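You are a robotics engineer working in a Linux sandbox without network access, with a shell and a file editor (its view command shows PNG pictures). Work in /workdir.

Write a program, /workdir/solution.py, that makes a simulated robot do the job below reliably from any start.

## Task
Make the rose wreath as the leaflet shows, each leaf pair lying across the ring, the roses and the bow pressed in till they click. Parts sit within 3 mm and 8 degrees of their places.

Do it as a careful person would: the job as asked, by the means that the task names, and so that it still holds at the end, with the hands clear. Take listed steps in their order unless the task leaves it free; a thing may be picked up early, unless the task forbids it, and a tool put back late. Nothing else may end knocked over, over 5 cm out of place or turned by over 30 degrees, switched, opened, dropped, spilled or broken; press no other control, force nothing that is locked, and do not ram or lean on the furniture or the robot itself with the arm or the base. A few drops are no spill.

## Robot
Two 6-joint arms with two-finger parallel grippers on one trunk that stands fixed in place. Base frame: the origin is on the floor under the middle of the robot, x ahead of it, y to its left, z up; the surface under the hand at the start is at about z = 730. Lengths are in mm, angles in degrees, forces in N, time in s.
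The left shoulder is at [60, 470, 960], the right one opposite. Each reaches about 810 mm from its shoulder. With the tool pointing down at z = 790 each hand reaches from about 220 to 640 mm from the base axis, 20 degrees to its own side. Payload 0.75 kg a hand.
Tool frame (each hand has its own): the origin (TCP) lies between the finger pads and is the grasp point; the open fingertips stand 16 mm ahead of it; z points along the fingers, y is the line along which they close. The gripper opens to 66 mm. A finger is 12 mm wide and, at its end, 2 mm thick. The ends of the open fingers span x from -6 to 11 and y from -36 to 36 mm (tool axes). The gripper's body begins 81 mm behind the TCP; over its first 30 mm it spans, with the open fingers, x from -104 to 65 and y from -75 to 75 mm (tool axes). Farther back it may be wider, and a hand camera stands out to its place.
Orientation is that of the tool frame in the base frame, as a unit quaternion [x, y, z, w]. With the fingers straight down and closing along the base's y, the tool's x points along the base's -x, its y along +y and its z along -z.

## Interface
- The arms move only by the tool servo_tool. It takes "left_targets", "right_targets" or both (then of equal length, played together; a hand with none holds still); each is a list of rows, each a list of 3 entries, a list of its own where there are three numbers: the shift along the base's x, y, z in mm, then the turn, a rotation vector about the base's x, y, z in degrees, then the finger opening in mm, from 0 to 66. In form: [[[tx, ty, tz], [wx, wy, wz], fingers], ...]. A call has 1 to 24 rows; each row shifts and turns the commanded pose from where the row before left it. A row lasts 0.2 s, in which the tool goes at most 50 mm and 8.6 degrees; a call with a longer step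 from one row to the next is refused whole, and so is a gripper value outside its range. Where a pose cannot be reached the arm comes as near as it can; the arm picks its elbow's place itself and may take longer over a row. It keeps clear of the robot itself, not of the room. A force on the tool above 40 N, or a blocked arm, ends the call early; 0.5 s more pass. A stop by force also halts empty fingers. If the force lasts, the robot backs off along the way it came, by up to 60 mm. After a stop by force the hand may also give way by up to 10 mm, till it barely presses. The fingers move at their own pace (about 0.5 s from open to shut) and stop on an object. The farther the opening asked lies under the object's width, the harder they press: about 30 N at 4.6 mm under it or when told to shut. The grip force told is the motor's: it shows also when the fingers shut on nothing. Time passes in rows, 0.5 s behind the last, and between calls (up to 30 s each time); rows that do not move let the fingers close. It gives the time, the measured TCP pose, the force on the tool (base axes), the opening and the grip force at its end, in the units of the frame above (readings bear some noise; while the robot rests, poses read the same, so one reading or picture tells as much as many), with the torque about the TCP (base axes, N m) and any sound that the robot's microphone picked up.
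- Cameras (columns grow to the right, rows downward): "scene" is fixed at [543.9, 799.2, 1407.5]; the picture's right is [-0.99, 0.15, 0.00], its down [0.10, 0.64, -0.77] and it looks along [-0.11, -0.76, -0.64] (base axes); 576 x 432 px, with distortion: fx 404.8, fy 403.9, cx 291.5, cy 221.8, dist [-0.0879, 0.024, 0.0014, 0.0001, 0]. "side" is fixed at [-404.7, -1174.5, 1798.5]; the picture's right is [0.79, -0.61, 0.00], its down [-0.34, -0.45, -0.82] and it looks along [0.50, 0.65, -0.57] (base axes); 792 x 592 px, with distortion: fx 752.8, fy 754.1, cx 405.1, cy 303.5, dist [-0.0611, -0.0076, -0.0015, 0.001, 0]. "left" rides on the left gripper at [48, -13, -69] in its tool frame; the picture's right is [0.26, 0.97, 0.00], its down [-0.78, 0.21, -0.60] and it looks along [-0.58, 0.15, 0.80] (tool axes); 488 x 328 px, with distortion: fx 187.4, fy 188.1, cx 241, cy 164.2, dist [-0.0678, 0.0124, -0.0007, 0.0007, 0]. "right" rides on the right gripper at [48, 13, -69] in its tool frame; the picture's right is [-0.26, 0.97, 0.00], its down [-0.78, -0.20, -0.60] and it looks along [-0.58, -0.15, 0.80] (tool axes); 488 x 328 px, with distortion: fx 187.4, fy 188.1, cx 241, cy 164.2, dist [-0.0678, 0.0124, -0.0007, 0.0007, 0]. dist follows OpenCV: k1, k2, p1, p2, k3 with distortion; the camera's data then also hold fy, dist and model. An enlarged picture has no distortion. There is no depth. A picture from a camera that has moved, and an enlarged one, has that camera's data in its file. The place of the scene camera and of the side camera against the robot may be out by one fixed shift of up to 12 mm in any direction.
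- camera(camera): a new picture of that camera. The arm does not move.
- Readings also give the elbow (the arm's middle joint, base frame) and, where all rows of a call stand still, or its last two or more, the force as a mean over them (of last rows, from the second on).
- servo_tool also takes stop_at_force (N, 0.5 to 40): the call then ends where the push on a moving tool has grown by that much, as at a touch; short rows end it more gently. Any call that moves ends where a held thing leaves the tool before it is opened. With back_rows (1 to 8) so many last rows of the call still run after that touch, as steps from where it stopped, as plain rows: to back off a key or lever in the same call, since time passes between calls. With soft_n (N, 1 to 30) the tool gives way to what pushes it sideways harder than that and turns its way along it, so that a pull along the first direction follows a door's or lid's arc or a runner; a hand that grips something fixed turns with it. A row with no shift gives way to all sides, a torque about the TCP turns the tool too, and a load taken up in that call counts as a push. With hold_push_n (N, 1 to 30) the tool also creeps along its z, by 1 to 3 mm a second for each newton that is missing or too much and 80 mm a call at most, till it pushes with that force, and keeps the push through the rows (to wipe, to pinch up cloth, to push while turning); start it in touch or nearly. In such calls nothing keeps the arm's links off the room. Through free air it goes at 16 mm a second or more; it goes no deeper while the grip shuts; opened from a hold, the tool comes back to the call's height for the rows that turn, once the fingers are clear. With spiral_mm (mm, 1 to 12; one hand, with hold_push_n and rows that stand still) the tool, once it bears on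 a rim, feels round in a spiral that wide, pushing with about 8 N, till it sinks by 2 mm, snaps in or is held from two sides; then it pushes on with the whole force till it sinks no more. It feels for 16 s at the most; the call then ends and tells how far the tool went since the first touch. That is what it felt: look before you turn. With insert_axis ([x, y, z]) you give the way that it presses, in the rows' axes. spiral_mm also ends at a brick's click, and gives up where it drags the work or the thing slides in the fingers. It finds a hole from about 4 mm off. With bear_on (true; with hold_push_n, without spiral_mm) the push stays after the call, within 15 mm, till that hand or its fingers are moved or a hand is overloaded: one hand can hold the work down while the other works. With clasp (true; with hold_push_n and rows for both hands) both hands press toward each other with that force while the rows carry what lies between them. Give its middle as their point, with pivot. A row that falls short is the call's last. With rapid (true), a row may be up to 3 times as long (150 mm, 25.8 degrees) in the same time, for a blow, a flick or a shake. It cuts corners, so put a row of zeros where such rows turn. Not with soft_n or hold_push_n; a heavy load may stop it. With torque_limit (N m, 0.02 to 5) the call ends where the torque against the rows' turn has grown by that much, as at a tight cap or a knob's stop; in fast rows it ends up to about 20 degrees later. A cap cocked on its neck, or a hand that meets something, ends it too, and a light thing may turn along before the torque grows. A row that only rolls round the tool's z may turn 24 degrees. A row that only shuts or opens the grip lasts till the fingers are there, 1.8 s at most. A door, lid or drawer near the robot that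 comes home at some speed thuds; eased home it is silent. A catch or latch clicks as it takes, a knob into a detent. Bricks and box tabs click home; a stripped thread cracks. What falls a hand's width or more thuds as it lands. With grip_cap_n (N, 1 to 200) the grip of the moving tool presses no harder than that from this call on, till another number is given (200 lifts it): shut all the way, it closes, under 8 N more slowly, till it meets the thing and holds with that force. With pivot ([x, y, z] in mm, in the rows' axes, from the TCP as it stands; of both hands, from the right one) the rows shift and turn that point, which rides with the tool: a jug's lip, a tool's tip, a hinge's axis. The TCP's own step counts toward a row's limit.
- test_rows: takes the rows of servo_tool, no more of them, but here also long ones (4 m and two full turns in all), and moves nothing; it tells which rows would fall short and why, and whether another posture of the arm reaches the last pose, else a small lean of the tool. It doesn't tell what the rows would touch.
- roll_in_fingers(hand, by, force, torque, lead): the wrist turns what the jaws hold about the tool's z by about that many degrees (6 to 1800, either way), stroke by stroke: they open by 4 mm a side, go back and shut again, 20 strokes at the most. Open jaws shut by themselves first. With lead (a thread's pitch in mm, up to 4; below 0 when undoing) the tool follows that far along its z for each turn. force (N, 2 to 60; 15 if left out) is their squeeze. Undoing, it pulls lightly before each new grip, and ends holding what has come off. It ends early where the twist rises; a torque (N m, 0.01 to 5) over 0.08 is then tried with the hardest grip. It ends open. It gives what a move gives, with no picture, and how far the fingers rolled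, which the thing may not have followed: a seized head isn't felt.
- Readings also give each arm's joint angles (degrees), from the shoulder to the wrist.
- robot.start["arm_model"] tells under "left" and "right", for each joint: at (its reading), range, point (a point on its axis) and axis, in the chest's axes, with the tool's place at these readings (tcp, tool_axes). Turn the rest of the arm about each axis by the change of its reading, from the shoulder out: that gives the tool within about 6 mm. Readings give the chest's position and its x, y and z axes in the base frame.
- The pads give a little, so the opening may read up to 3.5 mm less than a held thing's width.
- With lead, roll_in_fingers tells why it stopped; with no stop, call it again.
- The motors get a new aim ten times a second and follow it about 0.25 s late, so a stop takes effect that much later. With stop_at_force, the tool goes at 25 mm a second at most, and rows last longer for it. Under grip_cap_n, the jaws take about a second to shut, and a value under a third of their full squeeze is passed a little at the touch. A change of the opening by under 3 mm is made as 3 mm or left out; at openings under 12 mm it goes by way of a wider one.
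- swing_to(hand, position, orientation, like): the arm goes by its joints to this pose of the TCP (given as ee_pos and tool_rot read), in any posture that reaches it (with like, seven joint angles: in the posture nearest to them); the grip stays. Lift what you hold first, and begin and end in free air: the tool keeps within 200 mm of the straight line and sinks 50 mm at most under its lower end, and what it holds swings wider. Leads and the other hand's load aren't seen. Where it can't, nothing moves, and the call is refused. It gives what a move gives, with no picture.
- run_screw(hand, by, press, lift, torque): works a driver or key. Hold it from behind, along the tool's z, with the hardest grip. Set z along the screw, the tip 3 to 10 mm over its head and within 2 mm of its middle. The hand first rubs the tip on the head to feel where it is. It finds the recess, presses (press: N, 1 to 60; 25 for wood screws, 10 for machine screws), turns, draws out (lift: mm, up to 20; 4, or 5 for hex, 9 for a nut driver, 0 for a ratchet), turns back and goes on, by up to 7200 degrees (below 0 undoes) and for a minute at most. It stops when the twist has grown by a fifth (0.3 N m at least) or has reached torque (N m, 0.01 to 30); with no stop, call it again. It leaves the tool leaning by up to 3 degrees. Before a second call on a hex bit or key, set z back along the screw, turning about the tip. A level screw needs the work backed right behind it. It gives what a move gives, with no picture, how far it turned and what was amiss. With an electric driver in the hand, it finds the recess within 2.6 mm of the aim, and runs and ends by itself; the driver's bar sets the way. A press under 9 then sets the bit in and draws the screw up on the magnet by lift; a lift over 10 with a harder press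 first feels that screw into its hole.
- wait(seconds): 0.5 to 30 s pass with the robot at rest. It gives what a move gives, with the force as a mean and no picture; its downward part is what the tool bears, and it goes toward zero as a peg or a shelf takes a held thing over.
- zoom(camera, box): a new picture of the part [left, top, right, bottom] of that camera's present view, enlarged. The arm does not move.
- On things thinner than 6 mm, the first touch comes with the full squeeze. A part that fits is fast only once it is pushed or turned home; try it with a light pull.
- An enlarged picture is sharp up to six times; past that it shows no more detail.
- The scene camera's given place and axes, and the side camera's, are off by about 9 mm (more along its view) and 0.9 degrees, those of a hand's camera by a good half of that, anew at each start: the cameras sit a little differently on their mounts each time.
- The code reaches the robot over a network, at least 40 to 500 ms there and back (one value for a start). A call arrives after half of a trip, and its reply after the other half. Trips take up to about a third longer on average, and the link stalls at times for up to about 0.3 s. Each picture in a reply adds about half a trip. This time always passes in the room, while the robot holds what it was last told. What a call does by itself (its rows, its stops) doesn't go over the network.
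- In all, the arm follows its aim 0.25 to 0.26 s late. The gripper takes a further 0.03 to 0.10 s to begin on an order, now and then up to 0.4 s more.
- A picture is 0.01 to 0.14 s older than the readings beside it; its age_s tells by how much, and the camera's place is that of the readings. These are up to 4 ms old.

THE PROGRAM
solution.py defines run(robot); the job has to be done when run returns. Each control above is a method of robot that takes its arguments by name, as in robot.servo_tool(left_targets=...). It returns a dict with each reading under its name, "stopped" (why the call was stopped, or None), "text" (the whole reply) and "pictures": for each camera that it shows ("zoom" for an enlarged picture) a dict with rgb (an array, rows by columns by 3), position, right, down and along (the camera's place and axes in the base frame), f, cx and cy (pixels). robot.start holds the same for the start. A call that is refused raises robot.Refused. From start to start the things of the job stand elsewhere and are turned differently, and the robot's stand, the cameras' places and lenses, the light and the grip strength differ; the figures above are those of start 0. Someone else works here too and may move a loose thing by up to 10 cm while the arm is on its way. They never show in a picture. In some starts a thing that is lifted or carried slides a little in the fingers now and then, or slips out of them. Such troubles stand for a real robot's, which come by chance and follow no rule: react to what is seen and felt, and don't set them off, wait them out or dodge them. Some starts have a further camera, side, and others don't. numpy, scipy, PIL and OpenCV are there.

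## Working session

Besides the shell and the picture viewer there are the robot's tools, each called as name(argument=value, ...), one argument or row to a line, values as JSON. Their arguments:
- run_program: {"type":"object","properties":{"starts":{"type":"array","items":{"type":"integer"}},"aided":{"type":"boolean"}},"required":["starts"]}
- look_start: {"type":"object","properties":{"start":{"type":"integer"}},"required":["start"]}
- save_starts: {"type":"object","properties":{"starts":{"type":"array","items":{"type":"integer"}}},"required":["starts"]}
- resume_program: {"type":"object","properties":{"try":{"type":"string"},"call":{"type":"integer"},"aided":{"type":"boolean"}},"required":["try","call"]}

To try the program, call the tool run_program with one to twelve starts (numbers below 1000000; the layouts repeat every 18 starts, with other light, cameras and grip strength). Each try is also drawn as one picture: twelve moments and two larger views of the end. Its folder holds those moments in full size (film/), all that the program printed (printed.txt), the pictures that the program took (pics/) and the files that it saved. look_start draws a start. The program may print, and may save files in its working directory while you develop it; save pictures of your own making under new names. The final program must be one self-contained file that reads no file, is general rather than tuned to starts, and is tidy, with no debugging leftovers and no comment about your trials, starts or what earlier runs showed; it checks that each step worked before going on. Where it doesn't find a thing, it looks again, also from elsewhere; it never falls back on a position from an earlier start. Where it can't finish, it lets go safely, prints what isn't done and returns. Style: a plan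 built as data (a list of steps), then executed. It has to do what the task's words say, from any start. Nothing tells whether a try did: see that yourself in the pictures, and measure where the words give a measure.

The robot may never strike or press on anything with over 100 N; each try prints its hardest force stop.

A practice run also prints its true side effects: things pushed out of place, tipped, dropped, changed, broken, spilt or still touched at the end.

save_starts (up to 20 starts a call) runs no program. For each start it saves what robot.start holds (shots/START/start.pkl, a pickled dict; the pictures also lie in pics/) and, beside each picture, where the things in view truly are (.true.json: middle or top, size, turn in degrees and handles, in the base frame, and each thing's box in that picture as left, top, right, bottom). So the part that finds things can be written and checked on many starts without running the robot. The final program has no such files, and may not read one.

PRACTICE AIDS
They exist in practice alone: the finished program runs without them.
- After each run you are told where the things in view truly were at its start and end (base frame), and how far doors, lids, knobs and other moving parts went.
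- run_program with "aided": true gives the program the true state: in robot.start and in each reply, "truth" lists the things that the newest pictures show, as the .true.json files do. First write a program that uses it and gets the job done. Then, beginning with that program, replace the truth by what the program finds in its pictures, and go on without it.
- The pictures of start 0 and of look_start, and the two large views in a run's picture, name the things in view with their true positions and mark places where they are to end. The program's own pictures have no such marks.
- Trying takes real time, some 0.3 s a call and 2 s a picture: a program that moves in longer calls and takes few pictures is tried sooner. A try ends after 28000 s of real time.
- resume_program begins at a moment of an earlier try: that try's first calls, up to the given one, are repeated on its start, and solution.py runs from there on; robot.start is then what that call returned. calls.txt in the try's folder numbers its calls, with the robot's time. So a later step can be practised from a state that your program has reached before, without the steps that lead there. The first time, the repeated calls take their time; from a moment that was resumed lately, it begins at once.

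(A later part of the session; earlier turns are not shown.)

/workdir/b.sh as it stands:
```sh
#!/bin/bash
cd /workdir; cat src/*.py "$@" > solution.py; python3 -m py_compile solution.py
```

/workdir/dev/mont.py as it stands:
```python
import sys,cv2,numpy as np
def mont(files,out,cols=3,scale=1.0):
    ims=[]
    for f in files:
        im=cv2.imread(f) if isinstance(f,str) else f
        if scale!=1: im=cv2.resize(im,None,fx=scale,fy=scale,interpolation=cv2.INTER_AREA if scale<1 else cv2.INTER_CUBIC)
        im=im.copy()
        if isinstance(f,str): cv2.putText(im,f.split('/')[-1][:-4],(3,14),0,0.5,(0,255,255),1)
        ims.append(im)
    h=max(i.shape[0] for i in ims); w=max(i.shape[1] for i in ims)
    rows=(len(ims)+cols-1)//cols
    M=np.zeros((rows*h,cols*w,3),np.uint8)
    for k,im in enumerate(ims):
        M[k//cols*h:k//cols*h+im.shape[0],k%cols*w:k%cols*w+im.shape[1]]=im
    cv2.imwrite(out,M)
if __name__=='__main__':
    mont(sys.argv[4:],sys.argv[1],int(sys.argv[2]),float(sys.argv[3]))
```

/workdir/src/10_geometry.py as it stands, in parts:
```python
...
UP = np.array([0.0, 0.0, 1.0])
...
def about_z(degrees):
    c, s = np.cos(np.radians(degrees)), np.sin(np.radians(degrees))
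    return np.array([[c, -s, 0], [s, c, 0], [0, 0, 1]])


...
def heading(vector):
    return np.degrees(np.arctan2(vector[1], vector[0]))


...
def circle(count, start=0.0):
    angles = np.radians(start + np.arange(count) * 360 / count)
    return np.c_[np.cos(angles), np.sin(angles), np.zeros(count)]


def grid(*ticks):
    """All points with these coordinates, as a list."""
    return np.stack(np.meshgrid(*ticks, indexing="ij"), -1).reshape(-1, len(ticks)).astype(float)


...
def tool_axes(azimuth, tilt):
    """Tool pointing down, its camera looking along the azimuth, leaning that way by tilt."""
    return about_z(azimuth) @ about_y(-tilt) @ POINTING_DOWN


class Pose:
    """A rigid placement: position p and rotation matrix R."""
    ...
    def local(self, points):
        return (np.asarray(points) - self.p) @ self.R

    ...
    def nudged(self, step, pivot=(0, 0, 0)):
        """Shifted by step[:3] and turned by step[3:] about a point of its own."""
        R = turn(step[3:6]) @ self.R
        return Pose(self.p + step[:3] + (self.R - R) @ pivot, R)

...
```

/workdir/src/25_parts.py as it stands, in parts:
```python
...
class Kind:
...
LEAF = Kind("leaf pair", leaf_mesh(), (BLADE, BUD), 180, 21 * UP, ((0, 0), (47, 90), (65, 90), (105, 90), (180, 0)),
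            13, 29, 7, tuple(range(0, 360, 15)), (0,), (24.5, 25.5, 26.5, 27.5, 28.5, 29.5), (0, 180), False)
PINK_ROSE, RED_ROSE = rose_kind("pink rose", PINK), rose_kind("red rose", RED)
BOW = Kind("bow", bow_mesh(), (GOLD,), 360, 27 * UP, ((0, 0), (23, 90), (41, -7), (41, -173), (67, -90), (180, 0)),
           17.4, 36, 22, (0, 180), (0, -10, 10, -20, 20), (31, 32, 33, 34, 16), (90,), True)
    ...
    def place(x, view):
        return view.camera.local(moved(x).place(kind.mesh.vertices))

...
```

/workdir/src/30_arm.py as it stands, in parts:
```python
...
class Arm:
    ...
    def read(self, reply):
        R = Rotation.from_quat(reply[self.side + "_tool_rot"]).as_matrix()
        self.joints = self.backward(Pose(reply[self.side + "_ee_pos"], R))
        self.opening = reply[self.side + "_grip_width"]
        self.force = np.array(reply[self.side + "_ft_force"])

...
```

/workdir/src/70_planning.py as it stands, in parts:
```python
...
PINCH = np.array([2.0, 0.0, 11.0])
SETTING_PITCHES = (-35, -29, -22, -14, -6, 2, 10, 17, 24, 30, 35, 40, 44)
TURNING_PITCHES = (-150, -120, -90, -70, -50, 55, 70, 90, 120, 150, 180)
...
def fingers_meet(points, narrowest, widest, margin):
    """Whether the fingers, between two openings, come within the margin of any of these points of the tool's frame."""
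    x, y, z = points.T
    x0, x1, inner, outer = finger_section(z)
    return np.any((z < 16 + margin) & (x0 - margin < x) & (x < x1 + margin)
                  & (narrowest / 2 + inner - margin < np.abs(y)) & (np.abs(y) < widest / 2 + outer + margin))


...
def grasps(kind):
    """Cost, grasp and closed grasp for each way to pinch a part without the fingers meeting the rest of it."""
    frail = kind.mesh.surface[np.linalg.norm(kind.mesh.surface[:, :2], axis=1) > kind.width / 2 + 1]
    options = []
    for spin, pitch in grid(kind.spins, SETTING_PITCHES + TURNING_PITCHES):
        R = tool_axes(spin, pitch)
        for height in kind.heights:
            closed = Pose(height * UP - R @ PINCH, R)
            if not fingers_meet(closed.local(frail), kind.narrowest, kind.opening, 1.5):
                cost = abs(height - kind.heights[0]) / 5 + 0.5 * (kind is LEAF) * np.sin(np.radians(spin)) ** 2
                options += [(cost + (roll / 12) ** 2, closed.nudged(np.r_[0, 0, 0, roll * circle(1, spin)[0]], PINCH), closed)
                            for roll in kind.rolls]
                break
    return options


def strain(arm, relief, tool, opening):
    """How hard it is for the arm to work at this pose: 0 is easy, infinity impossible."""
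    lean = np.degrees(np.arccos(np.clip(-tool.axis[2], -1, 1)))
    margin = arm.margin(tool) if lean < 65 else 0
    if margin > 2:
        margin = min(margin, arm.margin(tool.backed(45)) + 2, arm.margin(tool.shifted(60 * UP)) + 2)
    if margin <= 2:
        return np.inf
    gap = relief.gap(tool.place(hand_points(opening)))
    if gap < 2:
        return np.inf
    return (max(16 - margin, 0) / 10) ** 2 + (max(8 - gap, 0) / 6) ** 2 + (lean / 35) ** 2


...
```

View /workdir/start0/pics/000_scene.png

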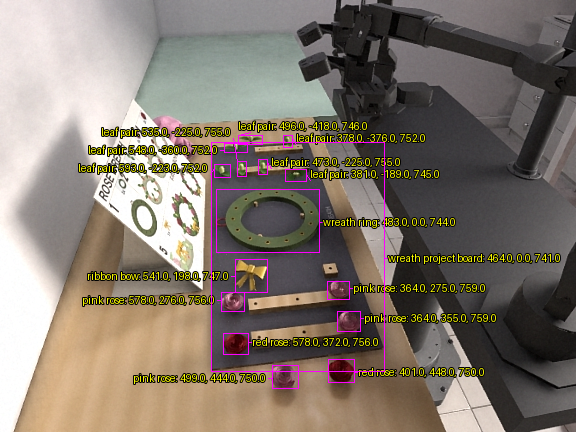

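```bash
cd /workdir && ls pics tmp | head -60; cat > tmp/gl.py <<'E'
exec(open('/workdir/dev/lib.py').read())
import collections
for kind in (LEAF,PINK_ROSE,BOW):
    d=collections.defaultdict(list)
    for c,g,cl in grasps(kind):
        if np.allclose(g.R,cl.R):
            sp=round(heading(cl.R[:,1])-90)%360
            R=about_z(-sp)@cl.R
            pitch=round(np.degrees(np.arctan2(R[0,2],-R[2,2])))
            d[sp].append((pitch,round(cl.place(PINCH)[2],1)))
    print(kind.name)
    for sp in sorted(d)[:7]: print(' ',sp,' '.join('%d:%g'%x for x in sorted(d[sp])))
E
python3 tmp/gl.py
```

```text
pics:
all0.png
all1.png
m.png
m2.png

tmp:
a.png
a.py
b.png
bow.png
c.png
cal_0.pkl
f1.png
f2.png
ff.png
leaf.png
m.png
m1.png
ringobs.pkl
rose.png
leaf pair
  0 -50:24.5 -35:24.5 -29:24.5 -22:24.5 -14:24.5 -6:24.5 2:24.5 10:24.5 17:24.5 24:24.5 30:24.5 35:24.5 40:24.5 44:24.5 55:24.5 70:26.5
  15 -50:24.5 -35:24.5 -29:24.5 -22:24.5 -14:25.5 -6:25.5 2:25.5 10:25.5 17:25.5 24:25.5 30:24.5 35:24.5 40:24.5 44:24.5 55:24.5 70:27.5
  30 -50:26.5 -35:25.5 -29:25.5 -22:26.5 -14:27.5 -6:27.5 2:27.5 10:27.5 17:27.5 24:27.5 30:27.5 35:26.5 40:26.5 44:25.5 55:26.5 70:27.5
  45 -50:28.5 -35:28.5 -29:29.5 -22:28.5 -14:28.5 -6:27.5 2:27.5 10:28.5 17:28.5 24:29.5 30:29.5 35:29.5 40:29.5 44:28.5 55:29.5 70:29.5
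  60 -50:29.5 -35:29.5 -29:28.5 -22:28.5 -14:28.5 -6:27.5 2:27.5 10:27.5 17:28.5 24:29.5 30:29.5 35:29.5 40:29.5 44:29.5 55:29.5 70:28.5
  75 -70:29.5 -50:28.5 -35:28.5 -29:28.5 -22:28.5 -14:27.5 -6:27.5 2:27.5 10:28.5 17:28.5 24:28.5 30:28.5 35:28.5 40:29.5 44:29.5 55:29.5 70:28.5
  90 -70:29.5 -50:27.5 -35:27.5 -29:28.5 -22:27.5 -14:27.5 -6:26.5 2:27.5 10:27.5 17:28.5 24:28.5 30:28.5 35:28.5 40:28.5 44:28.5 55:28.5 70:28.5
pink rose
  0 -150:27 -120:27 -90:27 -70:27 -50:27 -35:27 -29:27 -22:27 -14:27 -6:27 2:27 10:27 17:27 24:27 30:27 35:27 40:27 44:27 55:27 70:27 90:27 120:27 150:27 180:27
  36 -150:27 -120:27 -90:27 -70:27 -50:27 -35:27 -29:27 -22:27 -14:27 -6:27 2:27 10:27 17:27 24:27 30:27 35:27 40:27 44:27 55:27 70:27 90:27 120:27 150:27 180:27
  72 -150:27 -120:27 -90:27 -70:27 -50:27 -35:27 -29:27 -22:27 -14:27 -6:27 2:27 10:27 17:27 24:27 30:27 35:27 40:27 44:27 55:27 70:27 90:27 120:27 150:27 180:27
  108 -150:27 -120:27 -90:27 -70:27 -50:27 -35:27 -29:27 -22:27 -14:27 -6:27 2:27 10:27 17:27 24:27 30:27 35:27 40:27 44:27 55:27 70:27 90:27 120:27 150:27 180:27
  144 -150:27 -120:27 -90:27 -70:27 -50:27 -35:27 -29:27 -22:27 -14:27 -6:27 2:27 10:27 17:27 24:27 30:27 35:27 40:27 44:27 55:27 70:27 90:27 120:27 150:27 180:27
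  180 -150:27 -120:27 -90:27 -70:27 -50:27 -35:27 -29:27 -22:27 -14:27 -6:27 2:27 10:27 17:27 24:27 30:27 35:27 40:27 44:27 55:27 70:27 90:27 120:27 150:27 180:27
  216 -150:27 -120:27 -90:27 -70:27 -50:27 -35:27 -29:27 -22:27 -14:27 -6:27 2:27 10:27 17:27 24:27 30:27 35:27 40:27 44:27 55:27 70:27 90:27 120:27 150:27 180:27
bow
  0 -50:34 -35:34 -29:34 -22:34 -14:33 -6:32 2:32 10:33 17:33 24:34 30:34 40:34
  180 -50:34 -35:34 -29:34 -22:34 -14:33 -6:32 2:32 10:33 17:33 24:34 30:34 40:34
```

```bash
cd /workdir && python3 - <<'E'
import re
p='src/70_planning.py'
s=open(p).read()
old=s[s.index("    options = []\n    for spin, pitch in grid"):s.index("def strain")]
new='''    fits = sorted((abs(height - kind.heights[0]) / 4 + (1.5 - margin) / 2, height, margin)
                  for height in kind.heights for margin in (1.5, 1.0, 0.4))
    options = []
    for spin, pitch in grid(kind.spins, SETTING_PITCHES + TURNING_PITCHES):
        R = tool_axes(spin, pitch)
        for cost, height, margin in fits:
            closed = Pose(height * UP - R @ PINCH, R)
            if not fingers_meet(closed.local(frail), kind.narrowest, kind.opening, margin):
                cost += 0.5 * (kind is LEAF) * np.sin(np.radians(spin)) ** 2
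                options += [(cost + (roll / 12) ** 2, closed.nudged(np.r_[0, 0, 0, roll * circle(1, spin)[0]], PINCH), closed)
                            for roll in kind.rolls]
                break
    return options


'''
s=s.replace(old,new)
open(p,'w').write(s)
E
python3 tmp/gl.py
```

```text
leaf pair
  0 -70:29.5 -50:24.5 -35:24.5 -29:24.5 -22:24.5 -14:24.5 -6:24.5 2:24.5 10:24.5 17:24.5 24:24.5 30:24.5 35:24.5 40:24.5 44:24.5 55:24.5 70:26.5
  15 -70:29.5 -50:24.5 -35:24.5 -29:24.5 -22:24.5 -14:24.5 -6:24.5 2:24.5 10:25.5 17:24.5 24:24.5 30:24.5 35:24.5 40:24.5 44:24.5 55:24.5 70:26.5
  30 -70:29.5 -50:25.5 -35:25.5 -29:25.5 -22:25.5 -14:26.5 -6:26.5 2:26.5 10:27.5 17:26.5 24:26.5 30:26.5 35:25.5 40:25.5 44:25.5 55:25.5 70:27.5
  45 -70:29.5 -50:28.5 -35:28.5 -29:28.5 -22:27.5 -14:27.5 -6:26.5 2:26.5 10:27.5 17:27.5 24:28.5 30:28.5 35:29.5 40:28.5 44:28.5 55:28.5 70:28.5
  60 -70:29.5 -50:28.5 -35:28.5 -29:27.5 -22:28.5 -14:27.5 -6:27.5 2:26.5 10:27.5 17:27.5 24:28.5 30:28.5 35:28.5 40:29.5 44:28.5 55:28.5 70:28.5
  75 -70:29.5 -50:27.5 -35:27.5 -29:27.5 -22:27.5 -14:27.5 -6:26.5 2:26.5 10:27.5 17:27.5 24:28.5 30:27.5 35:28.5 40:28.5 44:28.5 55:28.5 70:28.5
  90 -70:29.5 -50:26.5 -35:26.5 -29:27.5 -22:26.5 -14:26.5 -6:26.5 2:26.5 10:26.5 17:27.5 24:27.5 30:27.5 35:27.5 40:27.5 44:27.5 55:27.5 70:27.5
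pink rose
  0 -150:27 -120:27 -90:27 -70:27 -50:27 -35:27 -29:27 -22:27 -14:27 -6:27 2:27 10:27 17:27 24:27 30:27 35:27 40:27 44:27 55:27 70:27 90:27 120:27 150:27 180:27
  36 -150:27 -120:27 -90:27 -70:27 -50:27 -35:27 -29:27 -22:27 -14:27 -6:27 2:27 10:27 17:27 24:27 30:27 35:27 40:27 44:27 55:27 70:27 90:27 120:27 150:27 180:27
  72 -150:27 -120:27 -90:27 -70:27 -50:27 -35:27 -29:27 -22:27 -14:27 -6:27 2:27 10:27 17:27 24:27 30:27 35:27 40:27 44:27 55:27 70:27 90:27 120:27 150:27 180:27
  108 -150:27 -120:27 -90:27 -70:27 -50:27 -35:27 -29:27 -22:27 -14:27 -6:27 2:27 10:27 17:27 24:27 30:27 35:27 40:27 44:27 55:27 70:27 90:27 120:27 150:27 180:27
  144 -150:27 -120:27 -90:27 -70:27 -50:27 -35:27 -29:27 -22:27 -14:27 -6:27 2:27 10:27 17:27 24:27 30:27 35:27 40:27 44:27 55:27 70:27 90:27 120:27 150:27 180:27
  180 -150:27 -120:27 -90:27 -70:27 -50:27 -35:27 -29:27 -22:27 -14:27 -6:27 2:27 10:27 17:27 24:27 30:27 35:27 40:27 44:27 55:27 70:27 90:27 120:27 150:27 180:27
  216 -150:27 -120:27 -90:27 -70:27 -50:27 -35:27 -29:27 -22:27 -14:27 -6:27 2:27 10:27 17:27 24:27 30:27 35:27 40:27 44:27 55:27 70:27 90:27 120:27 150:27 180:27
bow
  0 -150:16 -120:16 -70:32 -50:33 -35:33 -29:33 -22:33 -14:32 -6:32 2:31 10:32 17:33 24:33 30:33 35:34 40:34 44:34 55:34 70:32 90:33 120:16 150:16 180:16
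  180 -150:16 -120:16 -70:32 -50:33 -35:33 -29:33 -22:33 -14:32 -6:32 2:31 10:32 17:33 24:33 30:33 35:34 40:34 44:34 55:34 70:32 90:33 120:16 150:16 180:16
```

```bash
cd /workdir && ./b.sh dev/spy.py dev/trace.py
```

```text
(no output)
```

run_program(
  starts=[0,3,4,15],
  aided=true,
)

```text
start 0: the program ran to its end; ended at 1873 s after 1269 calls; force stops 0; side effects: none; picture: runs/026_start0/film.png
truly, at the start (base frame, mm): leaf pair middle [381.0, -189.0, 745.0], turned 33.0 degrees; leaf pair middle [593.0, -223.0, 752.0], turned 122.0 degrees; leaf pair middle [473.0, -225.0, 755.0], turned -90.0 degrees; leaf pair middle [535.0, -225.0, 755.0], turned -90.0 degrees; leaf pair middle [378.0, -376.0, 752.0], turned 96.0 degrees; leaf pair middle [496.0, -418.0, 746.0], turned -13.0 degrees; leaf pair middle [548.0, -360.0, 752.0], turned 12.0 degrees; ribbon bow middle [541.0, 198.0, 747.0], turned 152.0 degrees; pink rose middle [364.0, 355.0, 759.0], turned -90.0 degrees; red rose middle [578.0, 372.0, 756.0], turned -16.0 degrees; pink rose middle [499.0, 444.0, 750.0], turned -116.0 degrees; pink rose middle [364.0, 275.0, 759.0], turned -90.0 degrees; red rose middle [401.0, 448.0, 750.0], turned 36.0 degrees; pink rose middle [578.0, 276.0, 756.0], turned 130.0 degrees; wreath ring middle [483.0, 0.0, 744.0], turned -90.0 degrees; wreath project board middle [464.0, 0.0, 741.0], turned -90.0 degrees
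truly, at the end (base frame, mm): leaf pair middle [535.0, -80.0, 755.0], turned -50.0 degrees; leaf pair middle [380.0, 39.0, 755.0], turned 155.0 degrees; leaf pair middle [571.0, -1.0, 755.0], turned 179.0 degrees; leaf pair middle [446.0, 94.0, 755.0], turned -77.0 degrees; leaf pair middle [381.0, -48.0, 755.0], turned -154.0 degrees; leaf pair middle [531.0, 77.0, 755.0], turned 52.0 degrees; leaf pair middle [450.0, -101.0, 755.0], turned 78.0 degrees; ribbon bow middle [542.0, 197.0, 747.0], turned 152.0 degrees; pink rose middle [407.0, 75.0, 759.0], turned 64.0 degrees; red rose middle [579.0, 371.0, 756.0], turned -16.0 degrees; pink rose middle [562.0, -45.0, 760.0], turned -102.0 degrees; pink rose middle [560.0, 43.0, 760.0], turned 51.0 degrees; red rose middle [491.0, 94.0, 759.0], turned -117.0 degrees; pink rose middle [410.0, -81.0, 760.0], turned 55.0 degrees

start 3: the program ran to its end; ended at 1251 s after 703 calls; force stops 0; side effects: none; picture: runs/026_start3/film.png
truly, at the start (base frame, mm): leaf pair middle [309.0, -333.0, 743.0], turned 79.0 degrees; leaf pair middle [411.0, -225.0, 755.0], turned -90.0 degrees; leaf pair middle [381.0, -449.0, 746.0], turned 63.0 degrees; leaf pair middle [561.0, -278.0, 752.0], turned 78.0 degrees; leaf pair middle [349.0, -340.0, 755.0], turned -90.0 degrees; leaf pair middle [411.0, -340.0, 755.0], turned -90.0 degrees; leaf pair middle [465.0, -419.0, 746.0], turned 79.0 degrees; ribbon bow middle [350.0, 200.0, 756.0], turned -90.0 degrees; pink rose middle [415.0, 394.0, 756.0], turned -36.0 degrees; red rose middle [585.0, 356.0, 756.0], turned -163.0 degrees; pink rose middle [585.0, 442.0, 750.0], turned -31.0 degrees; pink rose middle [485.0, 433.0, 750.0], turned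 177.0 degrees; red rose middle [449.0, 274.0, 759.0], turned -90.0 degrees; pink rose middle [588.0, 272.0, 756.0], turned -147.0 degrees; wreath ring middle [483.0, 0.0, 744.0], turned -90.0 degrees; wreath project board middle [464.0, 0.0, 741.0], turned -90.0 degrees
truly, at the end (base frame, mm): leaf pair middle [444.0, -99.0, 755.0], turned 79.0 degrees; leaf pair middle [570.0, -3.0, 755.0], turned -180.0 degrees; leaf pair middle [534.0, 76.0, 755.0], turned -128.0 degrees; leaf pair middle [450.0, 97.0, 755.0], turned 102.0 degrees; leaf pair middle [381.0, 44.0, 755.0], turned 153.0 degrees; leaf pair middle [530.0, -81.0, 755.0], turned 127.0 degrees; leaf pair middle [378.0, -42.0, 755.0], turned 25.0 degrees; ribbon bow middle [350.0, 200.0, 756.0], turned -90.0 degrees; pink rose middle [282.0, 58.0, 742.0], turned -76.0 degrees; red rose middle [586.0, 356.0, 756.0], turned -163.0 degrees; pink rose middle [585.0, 442.0, 750.0], turned -31.0 degrees; pink rose middle [491.0, 435.0, 742.0], turned -141.0 degrees; red rose middle [449.0, 274.0, 759.0], turned -90.0 degrees; pink rose middle [560.0, 41.0, 760.0], turned 122.0 degrees

start 4: the program ran to its end; ended at 1072 s after 681 calls; force stops 0; side effects: none; picture: runs/026_start4/film.png
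truly, at the start (base frame, mm): leaf pair middle [399.0, -125.0, 755.0], turned -90.0 degrees; leaf pair middle [360.0, -225.0, 752.0], turned -94.0 degrees; leaf pair middle [472.0, -100.0, 752.0], turned -48.0 degrees; leaf pair middle [630.0, -160.0, 752.0], turned -148.0 degrees; leaf pair middle [415.0, -271.0, 752.0], turned -95.0 degrees; leaf pair middle [461.0, -240.0, 755.0], turned -90.0 degrees; leaf pair middle [571.0, -283.0, 752.0], turned -154.0 degrees; ribbon bow middle [501.0, 298.0, 747.0], turned 106.0 degrees; pink rose middle [394.0, 415.0, 756.0], turned 38.0 degrees; red rose middle [499.0, 454.0, 759.0], turned -90.0 degrees; pink rose middle [640.0, 520.0, 750.0], turned 82.0 degrees; pink rose middle [496.0, 547.0, 750.0], turned -73.0 degrees; red rose middle [499.0, 374.0, 759.0], turned -90.0 degrees; pink rose middle [416.0, 536.0, 750.0], turned -44.0 degrees; wreath ring middle [533.0, 100.0, 744.0], turned -90.0 degrees; wreath project board middle [514.0, 100.0, 741.0], turned -90.0 degrees
truly, at the end (base frame, mm): leaf pair middle [580.0, 180.0, 755.0], turned -128.0 degrees; leaf pair middle [618.0, 101.0, 755.0], turned -4.0 degrees; leaf pair middle [497.0, 4.0, 755.0], turned -103.0 degrees; leaf pair middle [429.0, 58.0, 755.0], turned -154.0 degrees; leaf pair middle [497.0, 199.0, 755.0], turned 103.0 degrees; leaf pair middle [581.0, 24.0, 755.0], turned 129.0 degrees; leaf pair middle [397.0, -71.0, 748.0], turned -85.0 degrees; ribbon bow middle [501.0, 298.0, 747.0], turned 106.0 degrees; pink rose middle [394.0, 415.0, 756.0], turned 38.0 degrees; red rose middle [499.0, 454.0, 759.0], turned -90.0 degrees; pink rose middle [640.0, 520.0, 750.0], turned 82.0 degrees; pink rose middle [496.0, 547.0, 750.0],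 turned -73.0 degrees; red rose middle [499.0, 374.0, 759.0], turned -90.0 degrees; pink rose middle [416.0, 536.0, 750.0], turned -44.0 degrees

start 15: the program ran to its end; ended at 2058 s after 1261 calls; force stops 0; side effects: none; picture: runs/026_start15/film.png
truly, at the start (base frame, mm): leaf pair middle [324.0, -483.0, 752.0], turned -15.0 degrees; leaf pair middle [291.0, -395.0, 746.0], turned 83.0 degrees; leaf pair middle [472.0, -308.0, 755.0], turned 93.0 degrees; leaf pair middle [574.0, -345.0, 752.0], turned -39.0 degrees; leaf pair middle [370.0, -538.0, 746.0], turned -11.0 degrees; leaf pair middle [405.0, -361.0, 752.0], turned -95.0 degrees; leaf pair middle [539.0, -452.0, 752.0], turned -135.0 degrees; ribbon bow middle [322.0, 80.0, 749.0], turned -39.0 degrees; pink rose middle [364.0, 254.0, 759.0], turned -90.0 degrees; red rose middle [607.0, 361.0, 750.0], turned -64.0 degrees; pink rose middle [481.0, 318.0, 750.0], turned 21.0 degrees; pink rose middle [573.0, 270.0, 756.0], turned 131.0 degrees; red rose middle [449.0, 174.0, 759.0], turned -90.0 degrees; pink rose middle [534.0, 174.0, 759.0], turned -90.0 degrees; wreath ring middle [483.0, -100.0, 744.0], turned -90.0 degrees; wreath project board middle [464.0, -100.0, 741.0], turned -90.0 degrees
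truly, at the end (base frame, mm): leaf pair middle [449.0, -197.0, 755.0], turned 79.0 degrees; leaf pair middle [532.0, -175.0, 755.0], turned 132.0 degrees; leaf pair middle [527.0, -19.0, 755.0], turned 55.0 degrees; leaf pair middle [567.0, -96.0, 755.0], turned 3.0 degrees; leaf pair middle [379.0, -145.0, 755.0], turned 27.0 degrees; leaf pair middle [443.0, -3.0, 755.0], turned -76.0 degrees; leaf pair middle [376.0, -59.0, 755.0], turned -23.0 degrees; ribbon bow middle [354.0, -103.0, 757.0], turned -88.0 degrees; pink rose middle [559.0, -140.0, 760.0], turned -118.0 degrees; red rose middle [492.0, -196.0, 759.0], turned 139.0 degrees; pink rose middle [557.0, -53.0, 760.0], turned 1.0 degrees; pink rose middle [408.0, -179.0, 759.0], turned 19.0 degrees; red rose middle [488.0, -1.0, 760.0], turned -5.0 degrees; pink rose middle [403.0, -24.0, 759.0], turned -117.0 degrees; wreath ring middle [481.0, -99.0, 744.0], turned -88.0 degrees; wreath project board middle [464.0, -100.0, 741.0], turned -90.0 degrees
truly, parts that move: pink box lid flap turns from 90 (shut) to 0 (open) degrees: 0 at the start, 0 to 0 on the way, 0 at the end
```

```bash
cd /workdir; for s in 0 3 4 15; do echo "=== $s"; grep -E "^[a-z]|setback|route|PRESS|PUTDOWN|stopped|END|Error" runs/026_start$s/log.txt | cut -c1-190; done | head -230
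```

```text
=== 0
clear the view
find the ring
calibrate the right arm
calibrate the left arm
set leaf pair 1 of 7
  #83 route 3.27 right hole 12 spin -90 pitch 30 h 27.5 roll 0 picklean 34 margins 24 18 [523.5 -69.1 739. ]
set leaf pair 2 of 7
  #117 route 3.56 right hole 0 spin -150 pitch -35 h 25.5 roll 0 picklean 35 margins 22 6 [561.2   9.1 739. ]
set leaf pair 3 of 7
  #233 route 3.46 right hole 4 spin -210 pitch -35 h 25.5 roll 0 picklean 36 margins 18 7 [438.9 106.6 739. ]
set leaf pair 4 of 7
  #283 route 1.57 right hole 6 spin -255 pitch -14 h 27.5 roll 0 picklean 14 margins 17 14 [371.1  52.4 739. ]
set leaf pair 5 of 7
  #316 route 0.01 right hole 10 spin 0 pitch 2 h 24.5 roll 0 picklean 2 margins 26 18 [438.9 -88.4 739. ]
set leaf pair 6 of 7
  #366 route 0.01 right hole 8 spin 0 pitch 2 h 24.5 roll 0 picklean 2 margins 28 20 [371.1 -34.3 739. ]
set leaf pair 7 of 7
  #401 route 0.70 right hole None spin 0 pitch 17 h 24.5 roll 0 picklean 17 margins 15 11 [461.2   9.1 736. ]
  #426 PUTDOWN [461.2   9.1 736. ] tilt 0
  #434 route 2.22 left hole 2 spin -240 pitch -22 h 28.5 roll 0 picklean 23 margins 14 15 [523.5  87.2 739. ]
check the wreath after the leaf pair
set pink rose 1 of 4
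  #482 route 1.66 left hole 1 spin 0 pitch -29 h 27.0 roll 0 picklean 28 margins 28 11 [551.3  52.4 739. ]
  #523 PRESS False
  #532 PRESS False
no click was heard from the pink rose in hole 1, though it goes no deeper
set pink rose 2 of 4
  #540 route 1.29 left hole 9 spin 36 pitch 24 h 27.0 roll 0 picklean 24 margins 22 10 [398.8 -69.1 739. ]
  #579 PRESS False
  #587 PRESS False
no click was heard from the pink rose in hole 9, though it goes no deeper
set pink rose 3 of 4
  #595 route 0.01 left hole 5 spin -180 pitch 2 h 27.0 roll 0 picklean 2 margins 31 21 [398.8  87.2 739. ]
   # 627 stopped:  | heard: snap
  #629 PRESS True
set pink rose 4 of 4
  #638 route 0.73 left hole None spin -108 pitch 17 h 27.0 roll 0 picklean 16 margins 33 11 [461.2   9.1 736. ]
  #664 PUTDOWN [461.2   9.1 736. ] tilt 0
  #671 route 1.46 right hole 13 spin 72 pitch 24 h 27.0 roll 0 picklean 24 margins 16 9 [551.3 -34.3 739. ]
  setback: the stem of the pink rose does not find the hole
  #796 route 1.43 right hole 13 spin 0 pitch 24 h 27.0 roll 0 picklean 23 margins 16 9 [551.3 -34.3 739. ]
  #857 PRESS False
  #865 PRESS False
no click was heard from the pink rose in hole 13, though it goes no deeper
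set red rose 1 of 2
  setback: neither hand can take the red rose as it lies
  #904 route 0.05 left hole 3 spin -72 pitch -6 h 27.0 roll 0 picklean 5 margins 37 16 [483.4 106.6 739. ]
  #943 PRESS False
   # 947 stopped:  | heard: snap
  #949 PRESS True
set red rose 2 of 2
  setback: neither hand can take the red rose as it lies
  setback: neither hand can take the red rose as it lies
  setback: neither hand can take the red rose as it lies
  setback: neither hand can take the red rose as it lies
  setback: neither hand can take the red rose as it lies
  setback: neither hand can take the red rose as it lies
  setback: neither hand can take the red rose as it lies
not done: set red rose 2 of 2; set bow 1 of 1; check the wreath after the bow; take the hands clear
END calls 1269 robot time 1872.5 real 1090 cpu 65
=== 3
clear the view
find the ring
calibrate the right arm
calibrate the left arm
set leaf pair 1 of 7
  #84 route 3.66 right hole 0 spin -150 pitch -35 h 25.5 roll 0 picklean 35 margins 29 5 [569.5   3.3 739. ]
set leaf pair 2 of 7
  #156 route 4.01 right hole 4 spin -30 pitch 35 h 25.5 roll 0 picklean 35 margins 14 4 [447.3 100.8 739. ]
set leaf pair 3 of 7
  #208 route 1.95 right hole 12 spin -60 pitch -14 h 27.5 roll 0 picklean 14 margins 35 11 [531.9 -74.9 739. ]
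set leaf pair 4 of 7
  #242 route 1.63 right hole 6 spin -75 pitch -14 h 27.5 roll 0 picklean 15 margins 41 13 [379.4  46.7 739. ]
set leaf pair 5 of 7
  #278 route 3.33 right hole 10 spin 90 pitch -50 h 26.5 roll 0 picklean 5 margins 22 20 [447.3 -94.2 739. ]
set leaf pair 6 of 7
  #316 route 0.01 right hole 8 spin 0 pitch 2 h 24.5 roll 0 picklean 2 margins 35 19 [379.4 -40.1 739. ]
set leaf pair 7 of 7
  #352 route 0.83 right hole None spin -195 pitch -22 h 24.5 roll 0 picklean 21 margins 15 14 [469.5   3.3 736. ]
  #381 PUTDOWN [469.5   3.3 736. ] tilt 0
  #388 route 4.43 left hole 2 spin -90 pitch 35 h 27.5 roll 0 picklean 30 margins 11 13 [531.9  81.5 739. ]
check the wreath after the leaf pair
set pink rose 1 of 4
  #434 route 1.66 left hole 1 spin -144 pitch -29 h 27.0 roll 0 picklean 29 margins 20 11 [559.6  46.7 739. ]
  #474 PRESS False
  #484 PRESS False
no click was heard from the pink rose in hole 1, though it goes no deeper
set pink rose 2 of 4
  setback: there is no pink rose where one was expected
  setback: there is no pink rose where one was expected
  setback: the left hand has no place from which to look at [183. 290. 752.]
  setback: neither hand can take the pink rose as it lies
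  setback: the left hand has no place from which to look at [183. 290. 752.]
  #559 route 0.00 left hole None spin -180 pitch 2 h 27.0 roll 0 picklean 1 margins 34 28 [292.5  54.1 736. ]
  #587 PUTDOWN [292.5  54.1 736. ] tilt 0
  setback: neither hand can take the pink rose as it lies
  setback: the left hand has no place from which to look at [183. 290. 752.]
  #614 route 0.00 left hole None spin 36 pitch 2 h 27.0 roll 0 picklean 1 margins 35 28 [292.5  54.1 736. ]
   # 627 stopped: stopped in row 5 (left hand): the held thing left the tool; the commanded pose is now the measured one | 
  #627 move stopped left stopped in row 5 (left hand): the held thing left the tool; the commanded pose is now the measured o
  setback: the pink rose is not in the fingers
  setback: the left hand has no place from which to look at [183. 290. 752.]
  setback: the left hand has no place from which to look at [183. 290. 752.]
  setback: the left hand has no place from which to look at [183. 290. 752.]
  setback: the left hand has no place from which to look at [183. 290. 752.]
  setback: the left hand has no place from which to look at [183. 290. 752.]
not done: set pink rose 2 of 4; set pink rose 3 of 4; set pink rose 4 of 4; set red rose 1 of 2; set red rose 2 of 2; set bow 1 of 1; check the wreath after the bow; take the hands clear
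END calls 703 robot time 1251.3 real 637 cpu 40
=== 4
clear the view
find the ring
calibrate the right arm
calibrate the left arm
set leaf pair 1 of 7
  setback: there is no leaf pair where one was expected
  #94 route 2.31 right hole 10 spin -225 pitch -22 h 27.5 roll 0 picklean 22 margins 23 11 [505.9   4.2 739. ]
set leaf pair 2 of 7
  #133 route 4.21 left hole 2 spin -150 pitch 35 h 25.5 roll 0 picklean 35 margins 7 8 [590.5 179.9 739. ]
set leaf pair 3 of 7
  #169 route 1.58 right hole 8 spin -165 pitch -29 h 24.5 roll 0 picklean 29 margins 12 14 [438.   58.3 739. ]
set leaf pair 4 of 7
  #209 route 0.01 right hole None spin 0 pitch 2 h 24.5 roll 0 picklean 2 margins 33 15 [393.1 -18.3 736. ]
  #234 PUTDOWN [393.1 -18.3 736. ] tilt 0
  #240 route 2.85 left hole 0 spin -195 pitch -29 h 24.5 roll 0 picklean 28 margins 8 7 [628.1 101.7 739. ]
set leaf pair 5 of 7
  #281 route 0.01 right hole None spin -180 pitch 2 h 24.5 roll 0 picklean 2 margins 37 15 [393.1 -18.3 736. ]
  #307 PUTDOWN [393.1 -18.3 736. ] tilt 0
  #313 route 0.63 left hole 4 spin 0 pitch -14 h 24.5 roll 0 picklean 14 margins 10 28 [505.9 199.2 739. ]
set leaf pair 6 of 7
  #345 route 0.13 right hole None spin -180 pitch 2 h 24.5 roll 0 picklean 2 margins 31 15 [393.1 -18.3 736. ]
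  #373 PUTDOWN [393.1 -18.3 736. ] tilt 0
  #379 route 2.89 left hole 12 spin -165 pitch 35 h 24.5 roll 0 picklean 35 margins 17 7 [590.5  23.5 739. ]
set leaf pair 7 of 7
  #413 route 0.01 right hole None spin 0 pitch 2 h 24.5 roll 0 picklean 2 margins 18 15 [393.1 -18.3 736. ]
  #440 PUTDOWN [393.1 -18.3 736. ] tilt 0
  #446 route 0.60 left hole 6 spin 0 pitch -14 h 24.5 roll 0 picklean 14 margins 11 16 [438.  145.1 739. ]
  setback: the leaf pair is no longer where it was seen
  setback: neither hand can take the leaf pair as it lies
  setback: there is no leaf pair where one was expected
  setback: neither hand can take the leaf pair as it lies
  setback: neither hand can take the leaf pair as it lies
  setback: neither hand can take the leaf pair as it lies
  setback: neither hand can take the leaf pair as it lies
not done: set leaf pair 7 of 7; check the wreath after the leaf pair; set pink rose 1 of 4; set pink rose 2 of 4; set pink rose 3 of 4; set pink rose 4 of 4; set red rose 1 of 2; set red ros
END calls 681 robot time 1072.4 real 541 cpu 46
=== 15
clear the view
find the ring
calibrate the right arm
calibrate the left arm
set leaf pair 1 of 7
  #76 route 1.91 right hole 2 spin 0 pitch 24 h 24.5 roll 0 picklean 23 margins 34 7 [543.4 -24.3 739. ]
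set leaf pair 2 of 7
  #109 route 1.00 right hole 0 spin 15 pitch -22 h 24.5 roll 0 picklean 22 margins 27 12 [ 581.1 -102.5  739. ]
set leaf pair 3 of 7
  #157 route 0.87 right hole 4 spin -195 pitch -22 h 24.5 roll 0 picklean 22 margins 23 14 [458.8  -5.  739. ]
set leaf pair 4 of 7
  #192 route 0.08 right hole 12 spin -180 pitch 2 h 24.5 roll 0 picklean 2 margins 18 13 [ 543.4 -180.7  739. ]
set leaf pair 5 of 7
  #245 route 0.01 right hole 6 spin -180 pitch 2 h 24.5 roll 0 picklean 2 margins 27 20 [391.  -59.1 739. ]
set leaf pair 6 of 7
  #281 route 0.01 right hole 10 spin -180 pitch 2 h 24.5 roll 0 picklean 2 margins 20 29 [ 458.8 -200.   739. ]
set leaf pair 7 of 7
  #315 route 0.01 right hole 8 spin 0 pitch 2 h 24.5 roll 0 picklean 2 margins 24 31 [ 391.  -145.9  739. ]
check the wreath after the leaf pair
set pink rose 1 of 4
  #361 route 0.47 left hole 5 spin -144 pitch 17 h 27.0 roll 0 picklean 17 margins 19 15 [418.7 -24.3 739. ]
   # 398 stopped:  | heard: snap
  #400 PRESS True
set pink rose 2 of 4
  #408 route 0.00 left hole None spin -144 pitch 2 h 27.0 roll 0 picklean 1 margins 34 18 [346.1   7.5 736. ]
  #434 PUTDOWN [346.1   7.5 736. ] tilt 0
  #440 route 0.40 right hole 13 spin -144 pitch -14 h 27.0 roll 0 picklean 14 margins 20 13 [ 571.2 -145.9  739. ]
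  #474 PRESS False
  #482 PRESS False
no click was heard from the pink rose in hole 13, though it goes no deeper
set pink rose 3 of 4
  #490 route 0.01 left hole None spin -108 pitch 2 h 27.0 roll 0 picklean 2 margins 15 18 [346.1   7.5 736. ]
  #521 PUTDOWN [346.1   7.5 736. ] tilt 0
  #527 route 0.05 right hole 9 spin -72 pitch -6 h 27.0 roll 0 picklean 5 margins 17 33 [ 418.7 -180.7  739. ]
   # 562 stopped:  | heard: snap
  #564 PRESS True
set pink rose 4 of 4
  #572 route 0.00 left hole None spin -180 pitch 2 h 27.0 roll 0 picklean 1 margins 29 17 [346.1   7.5 736. ]
  #598 PUTDOWN [346.1   7.5 736. ] tilt 0
  setback: neither hand can take the pink rose as it lies
  setback: neither hand can take the pink rose as it lies
  setback: there is no pink rose where one was expected
  #724 route 4.96 right hole None spin 0 pitch -90 h 27.0 roll 0 picklean 36 margins 12 10 [350.4 -15.4 738.9]
  #747 PUTDOWN [350.4 -15.4 738.9] tilt 56
  #755 route 1.77 left hole None spin -180 pitch 35 h 27.0 roll 0 picklean 23 margins 18 27 [346.1   7.5 736. ]
  #784 PUTDOWN [346.1   7.5 736. ] tilt 0
  #790 route 1.91 right hole 1 spin 72 pitch 24 h 27.0 roll 0 picklean 23 margins 26 8 [571.2 -59.1 739. ]
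  #831 PRESS False
  #839 PRESS False
no click was heard from the pink rose in hole 1, though it goes no deeper
set red rose 1 of 2
  #846 route 1.15 left hole 3 spin 36 pitch -22 h 27.0 roll 0 picklean 22 margins 30 10 [503.3  -5.  739. ]
  #887 PRESS False
  setback: the red rose is not in hole 3
  #923 route 1.79 right hole 3 spin -216 pitch -22 h 27.0 roll 0 picklean 22 margins 8 10 [503.3  -5.  739. ]
  setback: the red rose is not in hole 3
  setback: neither hand can take the red rose as it lies
  #1016 route 0.04 left hole None spin -108 pitch 2 h 27.0 roll 0 picklean 3 margins 14 18 [346.1   7.5 736. ]
  #1045 PUTDOWN [346.1   7.5 736. ] tilt 0
  #1051 route 0.03 right hole 11 spin 72 pitch 2 h 27.0 roll 0 picklean 3 margins 15 23 [ 503.3 -200.   739. ]
   # 1101 stopped:  | heard: snap
  #1103 PRESS True
set red rose 2 of 2
  #1125 PRESS False
  #1133 PRESS False
no click was heard from the red rose in hole 3, though it goes no deeper
set bow 1 of 1
  #1142 route 1.46 left hole None spin 0 pitch -22 h 33.0 roll 0 picklean 20 margins 20 19 [346.1  17.5 736. ]
  #1170 PUTDOWN [346.1  17.5 736. ] tilt 0
  #1177 route 1.84 left hole 7 spin -180 pitch -29 h 33.0 roll 0 picklean 12 margins 22 11 [ 381.1 -102.5  739. ]
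   # 1238 stopped:  | heard: snap
  #1240 PRESS True
check the wreath after the bow
take the hands clear
the wreath is made
END calls 1261 robot time 2058.1 real 1180 cpu 67
```

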